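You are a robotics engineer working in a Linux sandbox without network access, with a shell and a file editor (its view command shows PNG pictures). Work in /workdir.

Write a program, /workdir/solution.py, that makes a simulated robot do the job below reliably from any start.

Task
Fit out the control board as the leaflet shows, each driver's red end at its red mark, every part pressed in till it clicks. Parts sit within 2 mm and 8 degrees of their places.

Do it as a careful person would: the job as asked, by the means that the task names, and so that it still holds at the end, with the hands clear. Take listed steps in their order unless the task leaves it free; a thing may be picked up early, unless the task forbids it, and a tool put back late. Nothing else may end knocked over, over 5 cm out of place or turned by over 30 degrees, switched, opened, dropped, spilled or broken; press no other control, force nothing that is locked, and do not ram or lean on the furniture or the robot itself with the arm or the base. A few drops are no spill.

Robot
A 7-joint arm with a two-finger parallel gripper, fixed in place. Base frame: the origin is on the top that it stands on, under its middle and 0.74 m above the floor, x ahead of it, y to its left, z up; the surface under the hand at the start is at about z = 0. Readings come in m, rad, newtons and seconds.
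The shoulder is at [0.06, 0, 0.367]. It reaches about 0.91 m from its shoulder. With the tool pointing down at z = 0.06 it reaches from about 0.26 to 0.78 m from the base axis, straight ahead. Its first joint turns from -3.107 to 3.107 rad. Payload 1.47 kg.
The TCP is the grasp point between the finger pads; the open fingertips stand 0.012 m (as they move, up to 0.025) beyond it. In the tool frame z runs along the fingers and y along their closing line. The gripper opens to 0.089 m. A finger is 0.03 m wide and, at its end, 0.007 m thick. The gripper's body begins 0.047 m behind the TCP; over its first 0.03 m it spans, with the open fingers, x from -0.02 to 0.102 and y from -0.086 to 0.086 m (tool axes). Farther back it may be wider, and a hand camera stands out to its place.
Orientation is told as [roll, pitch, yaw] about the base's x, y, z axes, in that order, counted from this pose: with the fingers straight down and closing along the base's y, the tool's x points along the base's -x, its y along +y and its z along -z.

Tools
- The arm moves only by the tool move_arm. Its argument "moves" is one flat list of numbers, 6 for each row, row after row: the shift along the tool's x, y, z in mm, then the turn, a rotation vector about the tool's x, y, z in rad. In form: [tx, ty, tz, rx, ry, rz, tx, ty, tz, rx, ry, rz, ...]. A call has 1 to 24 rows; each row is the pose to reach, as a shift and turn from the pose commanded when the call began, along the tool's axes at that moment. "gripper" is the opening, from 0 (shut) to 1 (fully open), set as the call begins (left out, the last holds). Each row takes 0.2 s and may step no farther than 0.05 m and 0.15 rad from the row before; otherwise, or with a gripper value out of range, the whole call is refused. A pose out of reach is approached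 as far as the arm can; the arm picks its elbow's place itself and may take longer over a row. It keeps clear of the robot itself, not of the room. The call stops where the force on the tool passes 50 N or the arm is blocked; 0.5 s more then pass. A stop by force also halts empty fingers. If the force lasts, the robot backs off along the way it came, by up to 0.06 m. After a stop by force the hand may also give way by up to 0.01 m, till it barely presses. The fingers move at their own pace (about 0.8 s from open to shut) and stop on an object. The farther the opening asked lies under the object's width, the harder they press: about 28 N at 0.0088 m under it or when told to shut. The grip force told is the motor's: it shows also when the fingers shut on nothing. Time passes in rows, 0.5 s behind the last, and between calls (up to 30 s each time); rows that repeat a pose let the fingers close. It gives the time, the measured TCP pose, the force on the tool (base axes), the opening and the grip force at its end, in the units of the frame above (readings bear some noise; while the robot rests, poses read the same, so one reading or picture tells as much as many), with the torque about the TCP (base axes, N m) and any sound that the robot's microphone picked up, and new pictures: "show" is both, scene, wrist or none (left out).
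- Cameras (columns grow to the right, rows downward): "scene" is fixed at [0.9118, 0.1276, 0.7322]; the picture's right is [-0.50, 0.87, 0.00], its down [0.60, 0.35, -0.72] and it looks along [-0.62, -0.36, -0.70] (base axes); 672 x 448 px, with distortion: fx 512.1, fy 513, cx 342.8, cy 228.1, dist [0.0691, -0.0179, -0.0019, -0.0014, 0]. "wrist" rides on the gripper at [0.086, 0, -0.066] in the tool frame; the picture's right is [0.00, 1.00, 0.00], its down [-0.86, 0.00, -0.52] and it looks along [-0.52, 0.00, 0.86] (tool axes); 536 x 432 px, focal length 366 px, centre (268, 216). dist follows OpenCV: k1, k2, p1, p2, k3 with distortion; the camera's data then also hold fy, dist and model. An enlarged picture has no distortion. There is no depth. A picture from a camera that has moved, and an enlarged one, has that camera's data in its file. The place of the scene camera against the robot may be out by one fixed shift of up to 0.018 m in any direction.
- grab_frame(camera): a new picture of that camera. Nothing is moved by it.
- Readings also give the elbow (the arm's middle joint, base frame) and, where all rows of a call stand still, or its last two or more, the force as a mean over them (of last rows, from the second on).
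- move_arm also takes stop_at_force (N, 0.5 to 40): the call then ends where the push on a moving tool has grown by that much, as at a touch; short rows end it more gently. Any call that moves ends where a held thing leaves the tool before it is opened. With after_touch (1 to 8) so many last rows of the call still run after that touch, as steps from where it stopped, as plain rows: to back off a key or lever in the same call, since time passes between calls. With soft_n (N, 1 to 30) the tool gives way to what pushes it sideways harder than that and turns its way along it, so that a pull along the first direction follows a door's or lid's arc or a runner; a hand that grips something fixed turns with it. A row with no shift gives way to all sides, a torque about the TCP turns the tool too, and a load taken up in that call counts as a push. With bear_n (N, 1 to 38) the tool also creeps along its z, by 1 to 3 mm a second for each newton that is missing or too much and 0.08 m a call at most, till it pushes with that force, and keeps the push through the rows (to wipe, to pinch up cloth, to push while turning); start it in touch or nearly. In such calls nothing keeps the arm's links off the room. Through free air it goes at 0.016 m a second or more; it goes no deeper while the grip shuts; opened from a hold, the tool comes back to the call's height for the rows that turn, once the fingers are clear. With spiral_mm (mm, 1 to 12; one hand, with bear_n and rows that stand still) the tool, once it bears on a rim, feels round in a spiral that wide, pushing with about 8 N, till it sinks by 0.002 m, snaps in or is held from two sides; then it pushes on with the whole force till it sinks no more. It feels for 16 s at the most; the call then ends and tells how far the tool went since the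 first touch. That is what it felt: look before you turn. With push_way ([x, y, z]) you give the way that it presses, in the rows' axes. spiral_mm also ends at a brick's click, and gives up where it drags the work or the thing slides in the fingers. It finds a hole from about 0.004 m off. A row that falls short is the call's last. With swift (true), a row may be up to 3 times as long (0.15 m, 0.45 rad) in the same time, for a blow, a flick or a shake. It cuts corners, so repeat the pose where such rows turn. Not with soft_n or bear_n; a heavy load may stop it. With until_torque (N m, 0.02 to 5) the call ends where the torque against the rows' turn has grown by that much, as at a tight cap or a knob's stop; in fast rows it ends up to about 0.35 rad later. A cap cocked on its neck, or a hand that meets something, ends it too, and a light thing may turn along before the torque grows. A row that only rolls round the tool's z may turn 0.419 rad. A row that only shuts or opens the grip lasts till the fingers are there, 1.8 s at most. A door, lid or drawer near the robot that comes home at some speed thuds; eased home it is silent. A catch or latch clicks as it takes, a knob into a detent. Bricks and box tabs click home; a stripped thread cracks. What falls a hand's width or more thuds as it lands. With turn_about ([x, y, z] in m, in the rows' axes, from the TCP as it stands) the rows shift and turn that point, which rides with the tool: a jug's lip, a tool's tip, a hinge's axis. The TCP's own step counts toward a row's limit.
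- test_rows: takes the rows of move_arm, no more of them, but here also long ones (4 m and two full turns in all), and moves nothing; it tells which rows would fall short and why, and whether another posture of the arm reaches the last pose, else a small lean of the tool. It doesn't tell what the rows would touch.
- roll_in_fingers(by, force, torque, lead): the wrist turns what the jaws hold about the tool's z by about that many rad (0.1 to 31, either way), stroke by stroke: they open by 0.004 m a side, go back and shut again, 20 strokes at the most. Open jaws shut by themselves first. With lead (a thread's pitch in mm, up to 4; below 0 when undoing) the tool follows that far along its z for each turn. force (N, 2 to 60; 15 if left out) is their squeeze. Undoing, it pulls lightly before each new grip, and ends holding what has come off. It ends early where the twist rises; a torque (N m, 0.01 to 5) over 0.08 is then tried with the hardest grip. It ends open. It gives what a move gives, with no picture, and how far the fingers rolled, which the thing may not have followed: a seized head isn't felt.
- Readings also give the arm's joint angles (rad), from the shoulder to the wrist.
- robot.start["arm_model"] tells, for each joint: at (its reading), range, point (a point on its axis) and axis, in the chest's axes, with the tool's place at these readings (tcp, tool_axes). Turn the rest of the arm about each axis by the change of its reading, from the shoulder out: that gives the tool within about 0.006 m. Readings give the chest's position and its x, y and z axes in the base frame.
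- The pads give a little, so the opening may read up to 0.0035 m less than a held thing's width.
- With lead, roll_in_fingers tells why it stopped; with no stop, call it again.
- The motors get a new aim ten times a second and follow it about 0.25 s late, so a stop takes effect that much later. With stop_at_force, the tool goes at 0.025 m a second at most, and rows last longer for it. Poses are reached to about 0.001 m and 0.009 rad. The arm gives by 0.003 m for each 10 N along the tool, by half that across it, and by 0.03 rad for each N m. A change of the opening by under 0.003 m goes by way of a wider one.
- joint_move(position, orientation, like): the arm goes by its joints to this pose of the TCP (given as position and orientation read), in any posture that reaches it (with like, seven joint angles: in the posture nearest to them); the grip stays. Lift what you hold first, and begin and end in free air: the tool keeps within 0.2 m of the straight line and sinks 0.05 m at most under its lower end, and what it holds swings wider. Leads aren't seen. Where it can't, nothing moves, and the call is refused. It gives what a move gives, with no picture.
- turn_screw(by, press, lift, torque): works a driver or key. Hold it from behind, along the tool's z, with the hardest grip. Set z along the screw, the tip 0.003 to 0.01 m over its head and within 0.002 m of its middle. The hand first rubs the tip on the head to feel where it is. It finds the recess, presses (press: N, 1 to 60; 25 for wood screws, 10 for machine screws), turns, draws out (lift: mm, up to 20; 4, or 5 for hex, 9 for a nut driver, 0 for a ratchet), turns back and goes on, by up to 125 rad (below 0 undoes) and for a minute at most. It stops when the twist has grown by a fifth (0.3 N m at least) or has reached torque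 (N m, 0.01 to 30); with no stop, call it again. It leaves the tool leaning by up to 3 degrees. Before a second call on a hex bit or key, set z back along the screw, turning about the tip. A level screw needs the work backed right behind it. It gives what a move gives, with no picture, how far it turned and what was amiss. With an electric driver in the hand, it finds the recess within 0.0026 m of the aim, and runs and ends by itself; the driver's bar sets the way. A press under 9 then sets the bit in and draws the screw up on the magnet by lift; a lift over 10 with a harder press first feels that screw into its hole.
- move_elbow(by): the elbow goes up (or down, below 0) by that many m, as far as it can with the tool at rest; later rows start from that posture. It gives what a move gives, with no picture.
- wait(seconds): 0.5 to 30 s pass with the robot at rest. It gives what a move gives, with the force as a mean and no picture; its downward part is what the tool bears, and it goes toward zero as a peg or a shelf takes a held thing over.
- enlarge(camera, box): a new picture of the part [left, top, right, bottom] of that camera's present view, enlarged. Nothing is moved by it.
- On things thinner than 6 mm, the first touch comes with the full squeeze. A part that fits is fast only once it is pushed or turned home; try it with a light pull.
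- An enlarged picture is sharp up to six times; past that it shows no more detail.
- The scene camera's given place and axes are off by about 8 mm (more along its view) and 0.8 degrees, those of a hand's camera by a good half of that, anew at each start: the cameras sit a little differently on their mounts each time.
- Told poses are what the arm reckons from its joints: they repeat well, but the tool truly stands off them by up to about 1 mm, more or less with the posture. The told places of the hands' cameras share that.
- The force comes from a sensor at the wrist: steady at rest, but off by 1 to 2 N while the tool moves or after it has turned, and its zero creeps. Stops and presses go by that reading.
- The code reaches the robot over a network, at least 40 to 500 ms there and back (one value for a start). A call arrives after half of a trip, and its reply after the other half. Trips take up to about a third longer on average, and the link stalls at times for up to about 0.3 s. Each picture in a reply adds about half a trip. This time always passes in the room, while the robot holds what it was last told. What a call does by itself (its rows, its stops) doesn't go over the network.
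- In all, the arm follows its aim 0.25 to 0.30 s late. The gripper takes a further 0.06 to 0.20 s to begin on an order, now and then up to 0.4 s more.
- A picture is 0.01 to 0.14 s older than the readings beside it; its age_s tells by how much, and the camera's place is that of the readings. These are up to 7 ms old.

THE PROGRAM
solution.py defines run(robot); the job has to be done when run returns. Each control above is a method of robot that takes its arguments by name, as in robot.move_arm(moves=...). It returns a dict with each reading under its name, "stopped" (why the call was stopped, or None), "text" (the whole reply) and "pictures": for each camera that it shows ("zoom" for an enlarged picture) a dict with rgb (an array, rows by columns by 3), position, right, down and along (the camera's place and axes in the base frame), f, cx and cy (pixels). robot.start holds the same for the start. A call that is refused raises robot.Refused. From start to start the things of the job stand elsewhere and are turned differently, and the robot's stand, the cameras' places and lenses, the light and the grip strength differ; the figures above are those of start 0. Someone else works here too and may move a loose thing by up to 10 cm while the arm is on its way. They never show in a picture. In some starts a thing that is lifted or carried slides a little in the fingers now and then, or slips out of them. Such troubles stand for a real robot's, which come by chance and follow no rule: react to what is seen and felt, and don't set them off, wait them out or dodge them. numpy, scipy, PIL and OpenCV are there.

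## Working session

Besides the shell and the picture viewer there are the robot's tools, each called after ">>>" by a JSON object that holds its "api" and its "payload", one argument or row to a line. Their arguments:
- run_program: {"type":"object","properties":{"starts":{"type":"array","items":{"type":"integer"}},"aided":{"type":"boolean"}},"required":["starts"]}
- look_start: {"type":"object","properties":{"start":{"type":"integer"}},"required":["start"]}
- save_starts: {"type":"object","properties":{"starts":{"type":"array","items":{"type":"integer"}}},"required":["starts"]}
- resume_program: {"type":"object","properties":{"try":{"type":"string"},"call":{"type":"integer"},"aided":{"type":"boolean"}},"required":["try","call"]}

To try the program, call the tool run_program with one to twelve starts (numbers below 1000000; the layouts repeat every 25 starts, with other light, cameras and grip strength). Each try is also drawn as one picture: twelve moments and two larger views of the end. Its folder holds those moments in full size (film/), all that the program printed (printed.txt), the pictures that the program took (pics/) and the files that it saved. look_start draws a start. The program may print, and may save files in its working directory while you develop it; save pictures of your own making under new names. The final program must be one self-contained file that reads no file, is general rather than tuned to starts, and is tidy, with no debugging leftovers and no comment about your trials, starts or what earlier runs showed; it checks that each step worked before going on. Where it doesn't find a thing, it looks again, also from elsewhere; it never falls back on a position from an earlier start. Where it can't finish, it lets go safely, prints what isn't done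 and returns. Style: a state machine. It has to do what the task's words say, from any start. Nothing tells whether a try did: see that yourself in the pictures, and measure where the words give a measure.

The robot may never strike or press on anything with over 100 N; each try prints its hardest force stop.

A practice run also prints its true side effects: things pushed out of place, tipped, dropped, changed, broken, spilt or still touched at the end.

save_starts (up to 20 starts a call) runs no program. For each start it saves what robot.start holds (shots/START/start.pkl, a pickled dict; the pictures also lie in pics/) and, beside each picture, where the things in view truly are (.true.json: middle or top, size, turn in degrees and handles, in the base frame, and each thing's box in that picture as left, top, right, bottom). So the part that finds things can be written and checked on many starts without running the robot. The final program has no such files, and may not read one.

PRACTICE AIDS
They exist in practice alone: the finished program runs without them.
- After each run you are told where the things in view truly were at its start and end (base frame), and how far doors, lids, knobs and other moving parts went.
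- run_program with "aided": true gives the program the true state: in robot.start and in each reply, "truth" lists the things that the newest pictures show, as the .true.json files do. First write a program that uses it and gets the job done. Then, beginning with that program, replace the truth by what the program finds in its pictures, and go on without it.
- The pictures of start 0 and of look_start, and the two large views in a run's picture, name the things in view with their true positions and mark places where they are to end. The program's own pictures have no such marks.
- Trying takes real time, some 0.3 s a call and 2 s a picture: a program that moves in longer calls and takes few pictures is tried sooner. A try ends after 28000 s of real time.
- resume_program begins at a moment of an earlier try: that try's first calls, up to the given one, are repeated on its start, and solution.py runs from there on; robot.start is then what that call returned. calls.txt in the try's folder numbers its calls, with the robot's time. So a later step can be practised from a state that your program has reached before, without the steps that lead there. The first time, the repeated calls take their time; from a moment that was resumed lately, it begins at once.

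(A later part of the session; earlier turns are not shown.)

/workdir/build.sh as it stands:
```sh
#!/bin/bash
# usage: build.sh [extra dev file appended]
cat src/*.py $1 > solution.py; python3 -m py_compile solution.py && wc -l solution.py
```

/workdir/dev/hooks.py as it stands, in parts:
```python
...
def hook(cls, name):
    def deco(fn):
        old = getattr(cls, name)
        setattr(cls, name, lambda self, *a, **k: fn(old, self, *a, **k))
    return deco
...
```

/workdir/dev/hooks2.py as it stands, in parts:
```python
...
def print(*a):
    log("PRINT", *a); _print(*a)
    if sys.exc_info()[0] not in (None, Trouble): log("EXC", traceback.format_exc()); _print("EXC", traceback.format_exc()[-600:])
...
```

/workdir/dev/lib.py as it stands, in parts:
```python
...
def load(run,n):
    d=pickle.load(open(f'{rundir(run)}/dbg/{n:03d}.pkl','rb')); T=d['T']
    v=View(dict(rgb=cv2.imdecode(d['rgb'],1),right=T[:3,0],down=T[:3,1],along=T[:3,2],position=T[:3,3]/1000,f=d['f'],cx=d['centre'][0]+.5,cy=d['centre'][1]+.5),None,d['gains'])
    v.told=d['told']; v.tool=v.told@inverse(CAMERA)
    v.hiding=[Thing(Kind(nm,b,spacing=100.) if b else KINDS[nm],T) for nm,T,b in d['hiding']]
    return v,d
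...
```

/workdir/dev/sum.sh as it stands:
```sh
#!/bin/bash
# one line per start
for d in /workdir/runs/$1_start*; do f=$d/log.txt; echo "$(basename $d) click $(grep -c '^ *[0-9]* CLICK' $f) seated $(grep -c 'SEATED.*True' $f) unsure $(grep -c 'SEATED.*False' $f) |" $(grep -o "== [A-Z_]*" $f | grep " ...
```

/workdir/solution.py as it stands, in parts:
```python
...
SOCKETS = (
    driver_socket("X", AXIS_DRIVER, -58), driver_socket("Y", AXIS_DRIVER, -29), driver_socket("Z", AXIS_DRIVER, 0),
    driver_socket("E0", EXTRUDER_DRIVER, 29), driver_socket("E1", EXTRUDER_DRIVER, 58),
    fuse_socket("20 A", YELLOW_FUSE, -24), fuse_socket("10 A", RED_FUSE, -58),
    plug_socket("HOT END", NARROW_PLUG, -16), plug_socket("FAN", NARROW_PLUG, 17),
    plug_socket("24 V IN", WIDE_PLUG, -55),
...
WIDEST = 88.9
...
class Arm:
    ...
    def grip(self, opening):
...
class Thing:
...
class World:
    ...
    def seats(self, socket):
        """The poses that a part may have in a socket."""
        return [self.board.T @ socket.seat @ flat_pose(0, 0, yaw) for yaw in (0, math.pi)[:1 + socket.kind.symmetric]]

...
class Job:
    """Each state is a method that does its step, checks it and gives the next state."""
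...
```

>>> {"api": "run_program", "payload": {
  "starts": [105,107,108,109,110,111,112,113]
}}

```text
start 105: the program ran to its end; ended at 988 s after 592 calls; force stops 0; side effects: none; picture: runs/038_start105/film.png
truly, at the start (base frame, m): axis driver middle [0.23, -0.128, 0.012], turned 88.0 degrees; extruder driver middle [0.124, -0.196, 0.012], turned 95.0 degrees; axis driver middle [0.204, -0.313, 0.013], turned -113.0 degrees; extruder driver middle [0.412, -0.221, 0.012], turned -89.0 degrees; axis driver middle [0.37, -0.255, 0.012], turned 179.0 degrees; firmware stick middle [0.29, -0.287, 0.027], turned -90.0 degrees; narrow terminal plug middle [0.06, -0.568, 0.01], turned -137.0 degrees; wide terminal plug middle [0.231, -0.77, 0.01], turned 49.0 degrees; narrow terminal plug middle [0.148, -0.505, 0.01], turned 117.0 degrees; blade fuse middle [0.004, -0.57, 0.002], turned 161.0 degrees; bed relay middle [0.24, -0.655, 0.012], turned -61.0 degrees; blade fuse middle [0.105, -0.447, 0.002], turned -130.0 degrees; control board leaflet middle [0.496, -0.515, 0.133], turned -96.0 degrees; module rack middle [0.29, -0.235, 0.008], turned -90.0 degrees; module rack middle [0.18, -0.225, 0.008], turned -90.0 degrees; module rack middle [0.29, -0.705, 0.008], turned -90.0 degrees
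truly, at the end (base frame, m): axis driver middle [0.247, -0.47, 0.025], turned -90.0 degrees; extruder driver middle [0.247, -0.528, 0.025], turned -90.0 degrees; axis driver middle [0.247, -0.412, 0.025], turned -90.0 degrees; extruder driver middle [0.247, -0.499, 0.025], turned -90.0 degrees; axis driver middle [0.247, -0.441, 0.025], turned -90.0 degrees; firmware stick middle [0.21, -0.528, 0.036], turned 90.0 degrees; narrow terminal plug middle [0.184, -0.487, 0.024], turned -90.0 degrees; wide terminal plug middle [0.184, -0.415, 0.024], turned -91.0 degrees; narrow terminal plug middle [0.184, -0.454, 0.024], turned -90.0 degrees; blade fuse middle [0.214, -0.447, 0.024], turned -90.0 degrees; bed relay middle [0.185, -0.525, 0.025], turned -90.0 degrees; blade fuse middle [0.214, -0.413, 0.024], turned -90.0 degrees; control board leaflet middle [0.496, -0.515, 0.133], turned -96.0 degrees; module rack middle [0.18, -0.715, 0.008], turned -90.0 degrees; module rack middle [0.29, -0.705, 0.008], turned -90.0 degrees
Trouble: the arm did not get through (the held thing left the tool; the commanded pose is now the measured one).
All parts are fitted.

start 107: the program ran to its end; ended at 901 s after 557 calls; force stops 0; side effects: none; picture: runs/038_start107/film.png
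truly, at the start (base frame, m): axis driver middle [0.254, 0.616, 0.02], turned -93.0 degrees; extruder driver middle [0.061, 0.531, 0.012], turned -118.0 degrees; axis driver middle [0.067, 0.401, 0.012], turned -126.0 degrees; extruder driver middle [0.444, 0.602, 0.012], turned 179.0 degrees; axis driver middle [0.5, 0.589, 0.012], turned 130.0 degrees; firmware stick middle [0.34, 0.513, 0.027], turned -90.0 degrees; narrow terminal plug middle [0.193, 0.435, 0.01], turned -133.0 degrees; wide terminal plug middle [0.439, 0.319, 0.01], turned 147.0 degrees; narrow terminal plug middle [0.227, 0.198, 0.01], turned 133.0 degrees; blade fuse middle [0.419, 0.275, 0.002], turned -167.0 degrees; bed relay middle [0.123, 0.311, 0.012], turned -92.0 degrees; blade fuse middle [0.288, 0.11, 0.002], turned 87.0 degrees; control board leaflet middle [0.572, 0.333, 0.133], turned -91.0 degrees; module rack middle [0.34, 0.565, 0.008], turned -90.0 degrees; module rack middle [0.251, 0.564, 0.008], turned -93.0 degrees; module rack middle [0.34, 0.095, 0.008], turned -90.0 degrees
truly, at the end (base frame, m): axis driver middle [0.297, 0.359, 0.025], turned -90.0 degrees; extruder driver middle [0.297, 0.301, 0.025], turned -90.0 degrees; axis driver middle [0.297, 0.388, 0.025], turned -90.0 degrees; extruder driver middle [0.297, 0.272, 0.025], turned -90.0 degrees; axis driver middle [0.297, 0.33, 0.025], turned -90.0 degrees; firmware stick middle [0.26, 0.272, 0.036], turned 89.0 degrees; narrow terminal plug middle [0.233, 0.346, 0.024], turned -90.0 degrees; wide terminal plug middle [0.234, 0.385, 0.024], turned -90.0 degrees; narrow terminal plug middle [0.234, 0.313, 0.024], turned -90.0 degrees; blade fuse middle [0.264, 0.355, 0.024], turned -90.0 degrees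; bed relay middle [0.235, 0.275, 0.025], turned -90.0 degrees; blade fuse middle [0.264, 0.389, 0.024], turned -90.0 degrees; module rack middle [0.23, 0.085, 0.008], turned -90.0 degrees; module rack middle [0.34, 0.095, 0.008], turned -90.0 degrees; control board leaflet middle [0.572, 0.333, 0.133], turned -91.0 degrees
All parts are fitted.

start 108: the program ran to its end; ended at 892 s after 583 calls; force stops 0; side effects: none; picture: runs/038_start108/film.png
truly, at the start (base frame, m): axis driver middle [0.401, 0.492, 0.012], turned -105.0 degrees; extruder driver middle [0.314, 0.452, 0.012], turned 104.0 degrees; axis driver middle [0.323, 0.416, 0.012], turned 63.0 degrees; extruder driver middle [0.357, 0.465, 0.012], turned 89.0 degrees; axis driver middle [0.415, 0.368, 0.02], turned -90.0 degrees; firmware stick middle [0.415, 0.316, 0.027], turned -90.0 degrees; narrow terminal plug middle [0.433, 0.083, 0.01], turned 104.0 degrees; wide terminal plug middle [0.204, -0.134, 0.01], turned 57.0 degrees; narrow terminal plug middle [0.151, 0.076, 0.01], turned 63.0 degrees; blade fuse middle [0.431, -0.03, 0.002], turned -38.0 degrees; bed relay middle [0.433, 0.201, 0.012], turned 103.0 degrees; blade fuse middle [0.419, 0.246, 0.002], turned -24.0 degrees; control board leaflet middle [0.565, 0.259, 0.133], turned -91.0 degrees; module rack middle [0.34, -0.005, 0.008], turned -90.0 degrees; module rack middle [0.23, -0.015, 0.008], turned -90.0 degrees; module rack middle [0.415, 0.368, 0.008], turned -90.0 degrees
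truly, at the end (base frame, m): axis driver middle [0.297, 0.23, 0.025], turned -90.0 degrees; extruder driver middle [0.297, 0.201, 0.025], turned -90.0 degrees; axis driver middle [0.297, 0.288, 0.025], turned -90.0 degrees; extruder driver middle [0.297, 0.172, 0.025], turned -90.0 degrees; axis driver middle [0.297, 0.259, 0.025], turned -90.0 degrees; firmware stick middle [0.26, 0.172, 0.036], turned 91.0 degrees; narrow terminal plug middle [0.233, 0.213, 0.024], turned -90.0 degrees; wide terminal plug middle [0.234, 0.285, 0.024], turned -90.0 degrees; narrow terminal plug middle [0.234, 0.246, 0.024], turned -90.0 degrees; blade fuse middle [0.264, 0.254, 0.024], turned -90.0 degrees; bed relay middle [0.235, 0.175, 0.025], turned -90.0 degrees; blade fuse middle [0.264, 0.288, 0.024], turned -90.0 degrees; control board leaflet middle [0.565, 0.259, 0.133], turned -91.0 degrees; module rack middle [0.416, 0.368, 0.008], turned -90.0 degrees; module rack middle [0.34, -0.005, 0.008], turned -90.0 degrees; module rack middle [0.23, -0.015, 0.008], turned -90.0 degrees
All parts are fitted.

start 109: the program ran to its end; ended at 1018 s after 601 calls; force stops 0; side effects: none; picture: runs/038_start109/film.png
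truly, at the start (base frame, m): axis driver middle [0.604, 0.372, 0.012], turned -149.0 degrees; extruder driver middle [0.512, 0.185, 0.012], turned 19.0 degrees; axis driver middle [0.435, 0.246, 0.01], turned -28.0 degrees; extruder driver middle [0.652, 0.266, 0.012], turned -162.0 degrees; axis driver middle [0.625, 0.14, 0.012], turned -157.0 degrees; firmware stick middle [0.642, 0.029, 0.027], turned -137.0 degrees; narrow terminal plug middle [0.364, -0.061, 0.008], turned -60.0 degrees; wide terminal plug middle [0.426, -0.098, 0.01], turned 116.0 degrees; narrow terminal plug middle [0.082, -0.179, 0.01], turned 159.0 degrees; blade fuse middle [0.534, 0.112, 0.002], turned -3.0 degrees; bed relay middle [0.228, -0.283, 0.012], turned -55.0 degrees; blade fuse middle [0.42, -0.161, 0.002], turned -42.0 degrees; module rack middle [0.496, 0.315, 0.008], turned -103.0 degrees
truly, at the end (base frame, m): axis driver middle [0.443, 0.024, 0.025], turned -135.0 degrees; extruder driver middle [0.423, 0.003, 0.025], turned -135.0 degrees; axis driver middle [0.464, 0.044, 0.025], turned -135.0 degrees; extruder driver middle [0.402, -0.018, 0.025], turned -135.0 degrees; axis driver middle [0.484, 0.065, 0.025], turned -135.0 degrees; firmware stick middle [0.377, 0.009, 0.036], turned 46.0 degrees; narrow terminal plug middle [0.41, 0.08, 0.024], turned -135.0 degrees; wide terminal plug middle [0.437, 0.107, 0.024], turned -135.0 degrees; narrow terminal plug middle [0.386, 0.056, 0.024], turned -135.0 degrees; blade fuse middle [0.437, 0.064, 0.024], turned 45.0 degrees; bed relay middle [0.361, 0.028, 0.025], turned -135.0 degrees; blade fuse middle [0.462, 0.088, 0.024], turned -135.0 degrees; module rack middle [0.308, -0.173, 0.008], turned -135.0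 degrees; module rack middle [0.223, -0.102, 0.008], turned -135.0 degrees; control board leaflet middle [0.649, -0.159, 0.133], turned -135.0 degrees
All parts are fitted.

start 110: the program ran to its end; ended at 1210 s after 664 calls; force stops 0; side effects: none; picture: runs/038_start110/film.png
truly, at the start (base frame, m): axis driver middle [0.231, 0.004, 0.02], turned -68.0 degrees; extruder driver middle [0.251, -0.044, 0.02], turned 112.0 degrees; axis driver middle [0.484, 0.08, 0.012], turned 177.0 degrees; extruder driver middle [0.49, 0.179, 0.012], turned -130.0 degrees; axis driver middle [0.457, 0.143, 0.012], turned 56.0 degrees; firmware stick middle [0.443, 0.037, 0.027], turned -45.0 degrees; narrow terminal plug middle [0.755, -0.348, 0.01], turned -124.0 degrees; wide terminal plug middle [0.666, -0.159, 0.01], turned 34.0 degrees; narrow terminal plug middle [0.431, -0.394, 0.01], turned 33.0 degrees; blade fuse middle [0.397, -0.161, 0.002], turned 133.0 degrees; bed relay middle [0.558, -0.056, 0.015], turned 116.0 degrees; blade fuse middle [0.644, -0.115, 0.002], turned 137.0 degrees; module rack middle [0.407, 0.074, 0.008], turned -45.0 degrees; output pulley middle [0.202, 0.152, 0.007], turned -45.0 degrees; hand wheel middle [0.29, 0.297, 0.016], turned -5.0 degrees; double gear middle [0.209, 0.244, 0.012], turned -45.0 degrees
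truly, at the end (base frame, m): axis driver middle [0.522, -0.102, 0.025], turned -45.0 degrees; extruder driver middle [0.563, -0.143, 0.025], turned -45.0 degrees; axis driver middle [0.501, -0.081, 0.025], turned -45.0 degrees; extruder driver middle [0.583, -0.163, 0.025], turned -45.0 degrees; axis driver middle [0.542, -0.122, 0.025], turned -45.0 degrees; firmware stick middle [0.558, -0.19, 0.036], turned 134.0 degrees; narrow terminal plug middle [0.51, -0.179, 0.024], turned -44.0 degrees; wide terminal plug middle [0.459, -0.128, 0.024], turned -45.0 degrees; narrow terminal plug middle [0.486, -0.156, 0.024], turned -45.0 degrees; blade fuse middle [0.503, -0.129, 0.024], turned -45.0 degrees; bed relay middle [0.537, -0.205, 0.025], turned -45.0 degrees; blade fuse middle [0.478, -0.105, 0.024], turned 135.0 degrees; control board leaflet middle [0.752, -0.015, 0.133], turned -36.0 degrees; module rack middle [0.668, -0.343, 0.008], turned -45.0 degrees; module rack middle [0.739, -0.258, 0.008], turned -45.0 degrees
Trouble: the part is no longer between the fingers.
All parts are fitted.

start 111: the program ran to its end; ended at 1301 s after 697 calls; force stops 0; side effects: none; picture: runs/038_start111/film.png
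truly, at the start (base frame, m): axis driver middle [0.227, 0.23, 0.012], turned -147.0 degrees; extruder driver middle [0.219, -0.115, 0.012], turned -153.0 degrees; axis driver middle [0.267, -0.047, 0.012], turned 78.0 degrees; extruder driver middle [0.283, 0.152, 0.012], turned 44.0 degrees; axis driver middle [0.248, 0.133, 0.012], turned 93.0 degrees; firmware stick middle [0.28, 0.029, 0.027], turned -47.0 degrees; narrow terminal plug middle [0.56, -0.31, 0.01], turned 149.0 degrees; wide terminal plug middle [0.296, -0.207, 0.01], turned 126.0 degrees; narrow terminal plug middle [0.497, -0.238, 0.01], turned -91.0 degrees; blade fuse middle [0.519, -0.182, 0.002], turned -162.0 degrees; bed relay middle [0.374, -0.468, 0.012], turned -123.0 degrees; blade fuse middle [0.655, -0.393, 0.002], turned -66.0 degrees; control board leaflet middle [0.624, -0.021, 0.133], turned -58.0 degrees; module rack middle [0.244, 0.067, 0.008], turned -47.0 degrees; module rack middle [0.18, 0.003, 0.008], turned -45.0 degrees; module rack middle [0.597, -0.258, 0.008], turned -45.0 degrees
truly, at the end (base frame, m): axis driver middle [0.401, -0.122, 0.025], turned -45.0 degrees; extruder driver middle [0.421, -0.143, 0.025], turned -45.0 degrees; axis driver middle [0.36, -0.081, 0.025], turned -45.0 degrees; extruder driver middle [0.442, -0.163, 0.025], turned -45.0 degrees; axis driver middle [0.38, -0.102, 0.025], turned -45.0 degrees; firmware stick middle [0.416, -0.19, 0.036], turned 134.0 degrees; narrow terminal plug middle [0.368, -0.179, 0.024], turned -45.0 degrees; wide terminal plug middle [0.317, -0.128, 0.024], turned -45.0 degrees; narrow terminal plug middle [0.345, -0.156, 0.024], turned -45.0 degrees; blade fuse middle [0.361, -0.129, 0.024], turned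 135.0 degrees; bed relay middle [0.396, -0.205, 0.025], turned -45.0 degrees; blade fuse middle [0.337, -0.105, 0.024], turned -45.0 degrees; control board leaflet middle [0.624, -0.021, 0.133], turned -58.0 degrees; module rack middle [0.597, -0.258, 0.008], turned -45.0 degrees; module rack middle [0.527, -0.343, 0.008], turned -45.0 degrees
Trouble: the part is no longer between the fingers.
Trouble: the arm did not get through (the held thing left the tool; the commanded pose is now the measured one).
All parts are fitted.

start 112: the program ran to its end; ended at 1082 s after 621 calls; force stops 0; side effects: none; picture: runs/038_start112/film.png
truly, at the start (base frame, m): axis driver middle [0.229, 0.068, 0.02], turned -58.0 degrees; extruder driver middle [0.257, 0.024, 0.02], turned 122.0 degrees; axis driver middle [0.223, -0.048, 0.012], turned 165.0 degrees; extruder driver middle [0.268, 0.263, 0.012], turned -50.0 degrees; axis driver middle [0.385, 0.047, 0.012], turned -107.0 degrees; firmware stick middle [0.423, 0.086, 0.027], turned -41.0 degrees; narrow terminal plug middle [0.633, -0.081, 0.01], turned -85.0 degrees; wide terminal plug middle [0.804, -0.174, 0.01], turned 106.0 degrees; narrow terminal plug middle [0.532, 0.026, 0.01], turned 96.0 degrees; blade fuse middle [0.497, -0.138, 0.015], turned -123.0 degrees; bed relay middle [0.579, -0.003, 0.012], turned -10.0 degrees; blade fuse middle [0.464, -0.239, 0.002], turned 90.0 degrees; module rack middle [0.598, -0.272, 0.008], turned -45.0 degrees; module rack middle [0.257, 0.024, 0.008], turned -58.0 degrees; module rack middle [0.668, -0.187, 0.008], turned -45.0 degrees; module rack middle [0.384, 0.12, 0.008], turned -41.0 degrees
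truly, at the end (base frame, m): axis driver middle [0.472, -0.052, 0.025], turned -45.0 degrees; extruder driver middle [0.513, -0.093, 0.025], turned -45.0 degrees; axis driver middle [0.451, -0.031, 0.025], turned -45.0 degrees; extruder driver middle [0.492, -0.072, 0.025], turned -45.0 degrees; axis driver middle [0.431, -0.011, 0.025], turned -45.0 degrees; firmware stick middle [0.487, -0.119, 0.036], turned -45.0 degrees; narrow terminal plug middle [0.439, -0.109, 0.024], turned -45.0 degrees; wide terminal plug middle [0.388, -0.058, 0.024], turned -45.0 degrees; narrow terminal plug middle [0.415, -0.085, 0.024], turned -45.0 degrees; blade fuse middle [0.432, -0.058, 0.024], turned -45.0 degrees; bed relay middle [0.467, -0.134, 0.025], turned -45.0 degrees; blade fuse middle [0.408, -0.034, 0.024], turned -45.0 degrees; control board leaflet middle [0.682, 0.1, 0.133], turned -42.0 degrees; module rack middle [0.598, -0.272, 0.008], turned -45.0 degrees; module rack middle [0.668, -0.187, 0.008], turned -45.0 degrees
Trouble: the part has slipped out of the fingers.
All parts are fitted.

start 113: the program ran to its end; ended at 1310 s after 729 calls; force stops 0; side effects: none; picture: runs/038_start113/film.png
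truly, at the start (base frame, m): axis driver middle [0.368, 0.103, 0.012], turned 89.0 degrees; extruder driver middle [0.288, -0.113, 0.02], turned 106.0 degrees; axis driver middle [0.394, -0.181, 0.012], turned 9.0 degrees; axis driver middle [0.459, 0.026, 0.02], turned -19.0 degrees; firmware stick middle [0.509, 0.009, 0.027], turned -19.0 degrees; narrow terminal plug middle [0.704, -0.488, 0.01], turned 175.0 degrees; wide terminal plug middle [0.752, -0.465, 0.01], turned -100.0 degrees; narrow terminal plug middle [0.631, -0.035, 0.01], turned 61.0 degrees; blade fuse middle [0.685, -0.148, 0.002], turned 59.0 degrees; bed relay middle [0.673, -0.107, 0.012], turned -131.0 degrees; blade fuse middle [0.808, -0.243, 0.002], turned 69.0 degrees; module rack middle [0.459, 0.026, 0.008], turned -19.0 degrees; control board leaflet middle [0.75, 0.033, 0.133], turned -45.0 degrees
truly, at the end (base frame, m): axis driver middle [0.542, -0.122, 0.025], turned -45.0 degrees; extruder driver middle [0.563, -0.143, 0.025], turned -45.0 degrees; axis driver middle [0.522, -0.102, 0.025], turned -45.0 degrees; extruder driver middle [0.583, -0.163, 0.025], turned -45.0 degrees; axis driver middle [0.501, -0.081, 0.025], turned -45.0 degrees; firmware stick middle [0.557, -0.19, 0.036], turned 136.0 degrees; narrow terminal plug middle [0.509, -0.179, 0.024], turned -45.0 degrees; wide terminal plug middle [0.459, -0.128, 0.024], turned -45.0 degrees; narrow terminal plug middle [0.486, -0.156, 0.024], turned -45.0 degrees; blade fuse middle [0.503, -0.129, 0.024], turned -45.0 degrees; bed relay middle [0.537, -0.205, 0.025], turned -45.0 degrees; blade fuse middle [0.478, -0.105, 0.024], turned -45.0 degrees; control board leaflet middle [0.75, 0.033, 0.133],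 turned -45.0 degrees; module rack middle [0.46, 0.026, 0.008], turned -19.0 degrees; module rack middle [0.668, -0.343, 0.008], turned -45.0 degrees; module rack middle [0.739, -0.258, 0.008], turned -45.0 degrees
Trouble: the part has slipped out of the fingers.
Trouble: the hand met something on its way.
Trouble: the arm did not get through (the held thing left the tool; the commanded pose is now the measured one).
Trouble: the arm did not get through (the held thing left the tool; the commanded pose is now the measured one).
All parts are fitted.
```

```bash
cd /workdir; dev/sum.sh 038 | cut -c1-260; grep -n "q 0.00" runs/038_start*/log.txt | cut -c1-140; grep -h "SEATED" runs/038_start*/log.txt | sed 's/[][|]/ /g' | awk '{n=NF; name=$3; if ($4!="pokes") name=name $4; print name, $(n-4)}' | python3 -c "
import sys, collections, numpy as np
d=collections.defaultdict(list)
for l in sys.stdin:
    a,b=l.split(); d[a].append(float(b))
for k,v in d.items(): v=np.array(v); print(k, np.sort(v))
"
```

```text
038_start105 click 12 seated 12 unsure 0 | look_for_it:1 recover:1 replan:2 bad 0 exc 0 thud 0
038_start107 click 12 seated 12 unsure 0 | make_out:1 rake:1 replan:2 bad 0 exc 0 thud 0
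038_start108 click 12 seated 12 unsure 0 | replan:6 bad 0 exc 0 thud 0
038_start109 click 12 seated 12 unsure 0 | replan:6 bad 0 exc 0 thud 0
038_start110 click 12 seated 12 unsure 0 | feel:3 recover:1 replan:7 bad 0 exc 0 thud 0
038_start111 click 12 seated 12 unsure 0 | look_for_it:1 make_out:1 rake:2 recover:2 replan:5 bad 0 exc 0 thud 0
038_start112 click 12 seated 12 unsure 0 | look_for_it:1 recover:1 replan:5 bad 0 exc 0 thud 0
038_start113 click 12 seated 12 unsure 0 | lay_down:1 look_for_it:4 pluck:1 rake:1 recover:4 replan:12 review:1 bad 0 exc 0 thud 0
runs/038_start110/log.txt:100:  594   refit #49 q 0.00 s 0.13 [-0.06 -0.14 0.08 | -0.0 -0.1 -0.1]
runs/038_start111/log.txt:255:  913   refit #98 q 0.00 s 0.14 [-0.11 0.10 -0.16 | -0.1 -0.0 0.0]
X [0.25 0.27 0.31 0.39 0.4  0.47 0.5  0.67]
Y [0.22 0.32 0.33 0.45 0.54 0.59 0.61 0.82]
Z [0.09 0.22 0.22 0.25 0.4  0.5  0.63 0.65]
E0 [0.14 0.28 0.3  0.51 0.55 0.66 0.68 0.74]
E1 [0.16 0.19 0.31 0.6  0.62 0.73 0.77 0.94]
20A [-0.16 -0.15 -0.09 -0.04 -0.02  0.2   0.27  0.29]
10A [-0.31 -0.31 -0.27 -0.21 -0.21 -0.17 -0.14 -0.02]
HOTEND [-0.01  0.11  0.18  0.19  0.28  0.39  0.51  0.83]
FAN [-0.27 -0.03 -0.02  0.03  0.07  0.09  0.28  0.66]
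24V [-0.18 -0.13 -0.12 -0.1  -0.    0.07  0.12  0.21]
RELAY [-0.17 -0.09 -0.04  0.03  0.1   0.2   0.34  0.51]
USB [0.05 1.13 1.29 1.32 1.59 1.77 1.79 3.2 ]
```

```bash
cd /workdir; ls dev; grep -l "arm_model" dev/*.py; cat dev/replay.py | head -40; sed -n 205,216p runs/036_start105/log.txt | cut -c1-100; awk '$2>455 && $2<475' runs/036_start105/calls.txt; ls shots | tr '\n' ' '
```

```text
ba.py
base.py
bf.py
blobtest.py
core0.py
ed.py
exp1.py
exp2.py
exp3.py
exp4.py
exp5.py
fintest.py
fitboard.py
fitdims.py
fitparts.py
griptest.py
hooks.py
hooks2.py
hooks3.py
hooks_phantom.py
idtest.py
lg.sh
lib.py
m.py
mm.py
mo.py
pcbtest.py
plantest.py
plucktest.py
pokes.py
racktest.py
replay.py
resttest.py
routetest.py
slides.py
slips.py
src_ctx1
src_ctx10
src_ctx11
src_ctx12
src_ctx2
src_ctx3
src_ctx4
src_ctx5
src_ctx6
src_ctx7
src_ctx8
src_ctx9
sum.sh
exec(open('/workdir/dev/lib.py').read())
class R: pass
def sl(T): return math.acos(np.clip(-T[2,2],-1,1))/DEG
def world_of(run,n):
    s=int(rundir(run).split('start')[1])%25
    r=R(); r.start=pickle.load(open(f'/workdir/shots/{s}/start.pkl','rb')); w=World(Arm(r)); w.unknown=LOW
    d=pickle.load(open(f'{rundir(run)}/dbg/{n:03d}.pkl','rb'))
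    for k,T in d['things']:
        if k=='board': w.board=Thing(BOARD,T)
        elif k=='leaflet': w.leaflet=Thing(LEAFLET,T)
        elif k=='rack': w.racks.append(Thing(RACK,T))
        elif k=='stray': w.strays.append(Thing(Kind('stray',[box('none',20,20,(0,25))],spacing=100.),T))
        elif k!='stand':
            so=[so for so in SOCKETS if so.kind.name==k and any(np.abs(S-T).max()<1e-3 for S in w.seats(so))]
            if so: w.seated[so[0]]=Thing(KINDS[k],T)
            else: w.loose.append(Thing(KINDS[k],T))
    return w
SO={s.name:s for s in SOCKETS}; fi=lambda x:int(np.isfinite(x).sum())
  839 == REACH E1 t450 
  842   refit #84 q 0.90 s 0.88 [-0.18 0.34 -0.62 | 0.3 0.0 0.0]
  846   refit #85 q 0.00 s 0.04 [0.15 -0.03 0.07 | 0.0 0.1 0.1]
  846 PRINT Trouble: the part is no longer between the fingers.
  846 == RECOVER E1 t460 
  848 == INSPECT E1 t463 MB 250/309
  851    footprints rack [0.77, 0.14, 0.14, 0.12, 0.12, 0.12]
  852 #86 scan: loose 7 racks 4 strays 6
  852 == SEARCH E1 t466 
  856    footprints rack [0.99, 0.78, 0.18, 0.14, 0.13, 0.13]
  875   #87 id narrow plug mid [285.9  16.9  10. ] yaw -106 tilt 180 q 0.69 s 0.65 (free 0.67 0.63 l
  883   #88 id extruder driver mid [  95.3 -106.4   11.5] yaw 96 tilt 0 q 0.77 s 0.87 (free 0.80 0.8
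217 455.4 s move_arm
218 456.5 s joint_move
219 456.6 s enlarge
220 459.7 s move_arm
221 459.8 s enlarge
222 461.2 s wait
223 463.0 s move_arm
224 464.7 s move_arm
225 465.9 s joint_move
226 465.9 s grab_frame
227 468.3 s move_arm
228 469.9 s joint_move
229 470.0 s grab_frame
230 471.6 s enlarge
0 1 10 11 12 13 14 15 16 17 18 19 2 20 21 22 23 24 25 26 27 28 29 3 4 5 6 7 8 9 
```

```bash
cd /workdir; cat > dev/hooks_resume.py <<'EOF'

class _Proxy:
    def __init__(self, robot, start): self._r, self.start = robot, start
    def __getattr__(self, name): return getattr(self._r, name)
@hook(Job, "survey")
def _(old, self):
    for s in SOCKETS[:4]: self.world.seated[s] = Thing(s.kind, self.world.seats(s)[0])
    return old(self)
@hook(Job, "choose")
def _(old, self):
    return self.finish if SOCKETS[4] in self.world.seated else old(self)
def run(robot):
    start = pickle.load(open('/workdir/shots/5/start.pkl', 'rb'))
    pics = {c: robot.grab_frame(camera=c)["pictures"][c] for c in ("scene", "wrist")}
    now = robot.wait(seconds=0.5)
    job = Job(_Proxy(robot, {**start, **now, "pictures": pics}))
    job.arm.asked = job.arm.opening; job.arm.grip(WIDEST)
    job.run()
EOF
./build.sh "dev/hooks.py dev/hooks2.py dev/hooks_resume.py" && python3 -c "import ast;ast.parse(open('solution.py').read())"
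```

```text
2569 solution.py
```

>>> {"api": "resume_program", "payload": {
  "try": "036_start105",
  "call": 224
}}

```text
start 105: the program ran to its end; ended at 660 s after 111 calls; force stops 0; side effects: none; picture: runs/039_start105/film.png
truly, at the start (base frame, m): axis driver middle [0.23, -0.128, 0.012], turned 88.0 degrees; extruder driver middle [0.124, -0.196, 0.012], turned 95.0 degrees; axis driver middle [0.204, -0.313, 0.013], turned -113.0 degrees; extruder driver middle [0.412, -0.221, 0.012], turned -89.0 degrees; axis driver middle [0.37, -0.255, 0.012], turned 179.0 degrees; firmware stick middle [0.29, -0.287, 0.027], turned -90.0 degrees; narrow terminal plug middle [0.06, -0.568, 0.01], turned -137.0 degrees; wide terminal plug middle [0.231, -0.77, 0.01], turned 49.0 degrees; narrow terminal plug middle [0.148, -0.505, 0.01], turned 117.0 degrees; blade fuse middle [0.004, -0.57, 0.002], turned 161.0 degrees; bed relay middle [0.24, -0.655, 0.012], turned -61.0 degrees; blade fuse middle [0.105, -0.447, 0.002], turned -130.0 degrees; control board leaflet middle [0.496, -0.515, 0.133], turned -96.0 degrees; module rack middle [0.29, -0.235, 0.008], turned -90.0 degrees; module rack middle [0.18, -0.225, 0.008], turned -90.0 degrees; module rack middle [0.29, -0.705, 0.008], turned -90.0 degrees
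truly, at the end (base frame, m): axis driver middle [0.247, -0.47, 0.025], turned -90.0 degrees; extruder driver middle [0.247, -0.528, 0.025], turned -90.0 degrees; axis driver middle [0.247, -0.412, 0.025], turned -90.0 degrees; extruder driver middle [0.247, -0.499, 0.025], turned -90.0 degrees; axis driver middle [0.247, -0.441, 0.025], turned -90.0 degrees; firmware stick middle [0.29, -0.287, 0.027], turned -90.0 degrees; narrow terminal plug middle [0.06, -0.568, 0.01], turned -137.0 degrees; wide terminal plug middle [0.231, -0.77, 0.01], turned 49.0 degrees; narrow terminal plug middle [0.148, -0.505, 0.01], turned 117.0 degrees; blade fuse middle [0.004, -0.57, 0.002], turned 161.0 degrees; bed relay middle [0.24, -0.655, 0.012], turned -61.0 degrees; blade fuse middle [0.105, -0.447, 0.002], turned -130.0 degrees; control board leaflet middle [0.496, -0.515, 0.133], turned -96.0 degrees; module rack middle [0.29, -0.705, 0.008], turned -90.0 degrees; module rack middle [0.29, -0.235, 0.008], turned -90.0 degrees; module rack middle [0.18, -0.715, 0.008], turned -90.0 degrees
Not done: 20 A, 10 A, HOT END, FAN, 24 V IN, RELAY, USB.
```

```bash
cd /workdir; grep -v "boardfit\|footprints\|  id \| id " runs/039_start105/log.txt | tail -52 | cut -c1-150; sed -n 1,215p src/10_geometry.py | head -60
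```

```text
  324 #10 scan: loose 6 racks 4 strays 0
  343 #14 scan: loose 8 racks 4 strays 3
  347 #15 scan: loose 8 racks 4 strays 3
  351 #16 scan: loose 8 racks 4 strays 3
  354 #17 scan: loose 8 racks 4 strays 3
  360 #18 scan: loose 8 racks 4 strays 3
  390 #21 scan: loose 8 racks 4 strays 6
  398 #22 scan: loose 8 racks 4 strays 6
  398 == INSPECT E1 t564 MB 218/225
  405 #24 scan: loose 8 racks 4 strays 6
  409   plan extruder driver w20.3 slant 60>60 final False to [  53. -341.    6.] grip [-6.8  0.  28.5] 4.6s
  409 == REACH E1 t567 
  415   refit #25 q 0.73 s 0.89 [-0.64 0.34 -0.42 | -0.2 -0.2 -0.1]
  418   refit #26 q 0.00 s 0.00 [0.00 0.00 0.00 | 0.0 0.0 0.0]
  420    fingers 0.0 -> 20.4 F [-0.5 -0.4  0.1] 28.1
  424 == BRING E1 t589 
  425   grip #27 q 0.88 s 0.88  change [-0.31 -0.01 0.11 | -0.5 -0.1 0.3] w 20.4 
  427    swing False [-1.49  0.6   0.17  2.07 -0.25  1.51  0.29] got [-1.84  0.71  0.38  2.36 -0.2   1.19 -2.9 ] F [0.  0.2 0.3]
  439   grip #28 q 0.89 s 0.85  change [-0.04 0.00 0.08 | -0.1 0.1 0.0] w 20.4 
  439 == SET_DOWN E1 t600 
  444    ! t606 [  69.3 -356.3   26.2] F [-0.5  0.1  0.4] stopped in row 10: force
  445 == INSPECT E1 t609 MB 235/294
  452 #30 scan: loose 8 racks 4 strays 6
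  453   plan extruder driver w13.9 slant 0>0 final True to [ 246. -528.   19.] grip [ 0.   1.6 31.9] 0.7s
  453 == REACH E1 t614 
  458   refit #31 q 0.92 s 0.89 [0.23 -0.10 -0.61 | 0.2 -0.0 -0.2]
  460   refit #32 q 0.90 s 0.88 [-0.27 0.07 -0.04 | 0.1 0.2 0.1]
  462    fingers 0.0 -> 13.9 F [-0.3  0.1  1.2] 27.5
  465 == BRING E1 t634 
  466   grip #33 q 0.92 s 0.93  change [0.20 -0.05 -0.06 | 0.0 0.3 -0.0] w 13.9 
  473   grip #34 q 0.90 s 0.90  change [0.05 -0.02 1.04 | -0.0 0.0 -0.3] w 13.9 
  473 == REPLAN E1 t639 
  473   plan extruder driver w13.9 slant -1>0 final True to [ 246. -528.   19.] grip [-0.1  1.6 33.5] 0.8s
  473 == BRING E1 t639 
  475   grip #35 q 0.92 s 0.91  change [-0.04 -0.01 0.04 | 0.1 0.0 0.1] w 13.9 
  478   grip #36 q 0.91 s 0.92  change [0.00 -0.01 -0.00 | 0.0 0.0 0.0] w 13.9 
  481   #37 board here [-0.07 -0.14 -0.25 | 0.1 0.0 -0.0]
  483    LAG [0.14 -0.01 -0.00 | 0.1 -0.3 0.3]
  483 == ALIGN E1 t646 
  484   #38 board here [-0.11 0.15 -0.05 | 0.0 -0.0 -0.0]
  485   grip #39 q 0.85 s 0.91  change [-0.09 0.00 0.07 | 0.0 -0.1 0.0] w 13.9 OFF [-0.20 -0.11 9.41 | 0.1 0.1 0.2]
  485 == PRESS E1 t646 
  490    ! t652 [ 245.  -528.1   52.5] F [-0.5 -0.1 -1.3] heard: snap stopped in row 18: force
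  490    PRESS 4 at [0.34 0.39 -0.01 | 0.1 0.1 0.2] w 13.9
  492    PRESS 9 at [0.34 0.29 -0.01 | 0.1 0.1 0.2] w 13.9
  492 CLICK E1 cam -179 [0.34 0.29 -0.01 | 0.1 0.1 0.2] pokes 0
  492 == RELEASE E1 t654 
  494   refit #40 q 0.89 s 0.83 [-0.16 0.13 0.16 | 0.1 -0.0 -0.0]
  495   #41 board here [-0.14 0.02 0.01 | 0.2 0.0 0.0]
  495 SEATED E1 pokes 0 carries 2 [-0.11 -0.02 0.16 | 0.0 -0.1 -0.1] True
  495 == FINISH E1 t657 
  497 PRINT Not done: 20 A, 10 A, HOT END, FAN, 24 V IN, RELAY, USB.
"""Fit out the control board as the leaflet shows.

The hand's camera finds the board, the leaflet, the racks and the parts by fitting box models to its pictures.
Socket by socket, in the leaflet's order, a part is taken (and set down for a new hold if it lies awkwardly),
aligned by sight, pressed in till it clicks, and looked at. The states are the methods of the class Job.
"""

import copy
import functools
import itertools
import math
import re

import cv2
import numpy as np
from scipy.optimize import least_squares
from scipy.sparse.csgraph import dijkstra
from scipy.spatial import ConvexHull
from scipy.spatial.transform import Rotation

# ----------------------------------------------------------------------------
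# Geometry. Lengths are in mm, angles in rad, poses are 4 x 4 matrices.
# ----------------------------------------------------------------------------

EX, EY, EZ = np.eye(3)
DEG = math.pi / 180


def pose(rotation=None, position=(0, 0, 0)):
    T = np.eye(4)
    if rotation is not None:
        T[:3, :3] = rotation
    T[:3, 3] = position
    return T


def inverse(T):
    return pose(T[:3, :3].T, -T[:3, :3].T @ T[:3, 3])


def apply(T, points):
    return np.asarray(points, float) @ T[:3, :3].T + T[:3, 3]


def turn(vector):
    return cv2.Rodrigues(np.asarray(vector, float))[0]


def rotvec(R):
    return Rotation.from_matrix(R).as_rotvec()


def unit(v):
    return v / np.maximum(np.linalg.norm(v, axis=-1, keepdims=True), 1e-12)


def wrap(angle):
    return (angle + math.pi) % (2 * math.pi) - math.pi
```

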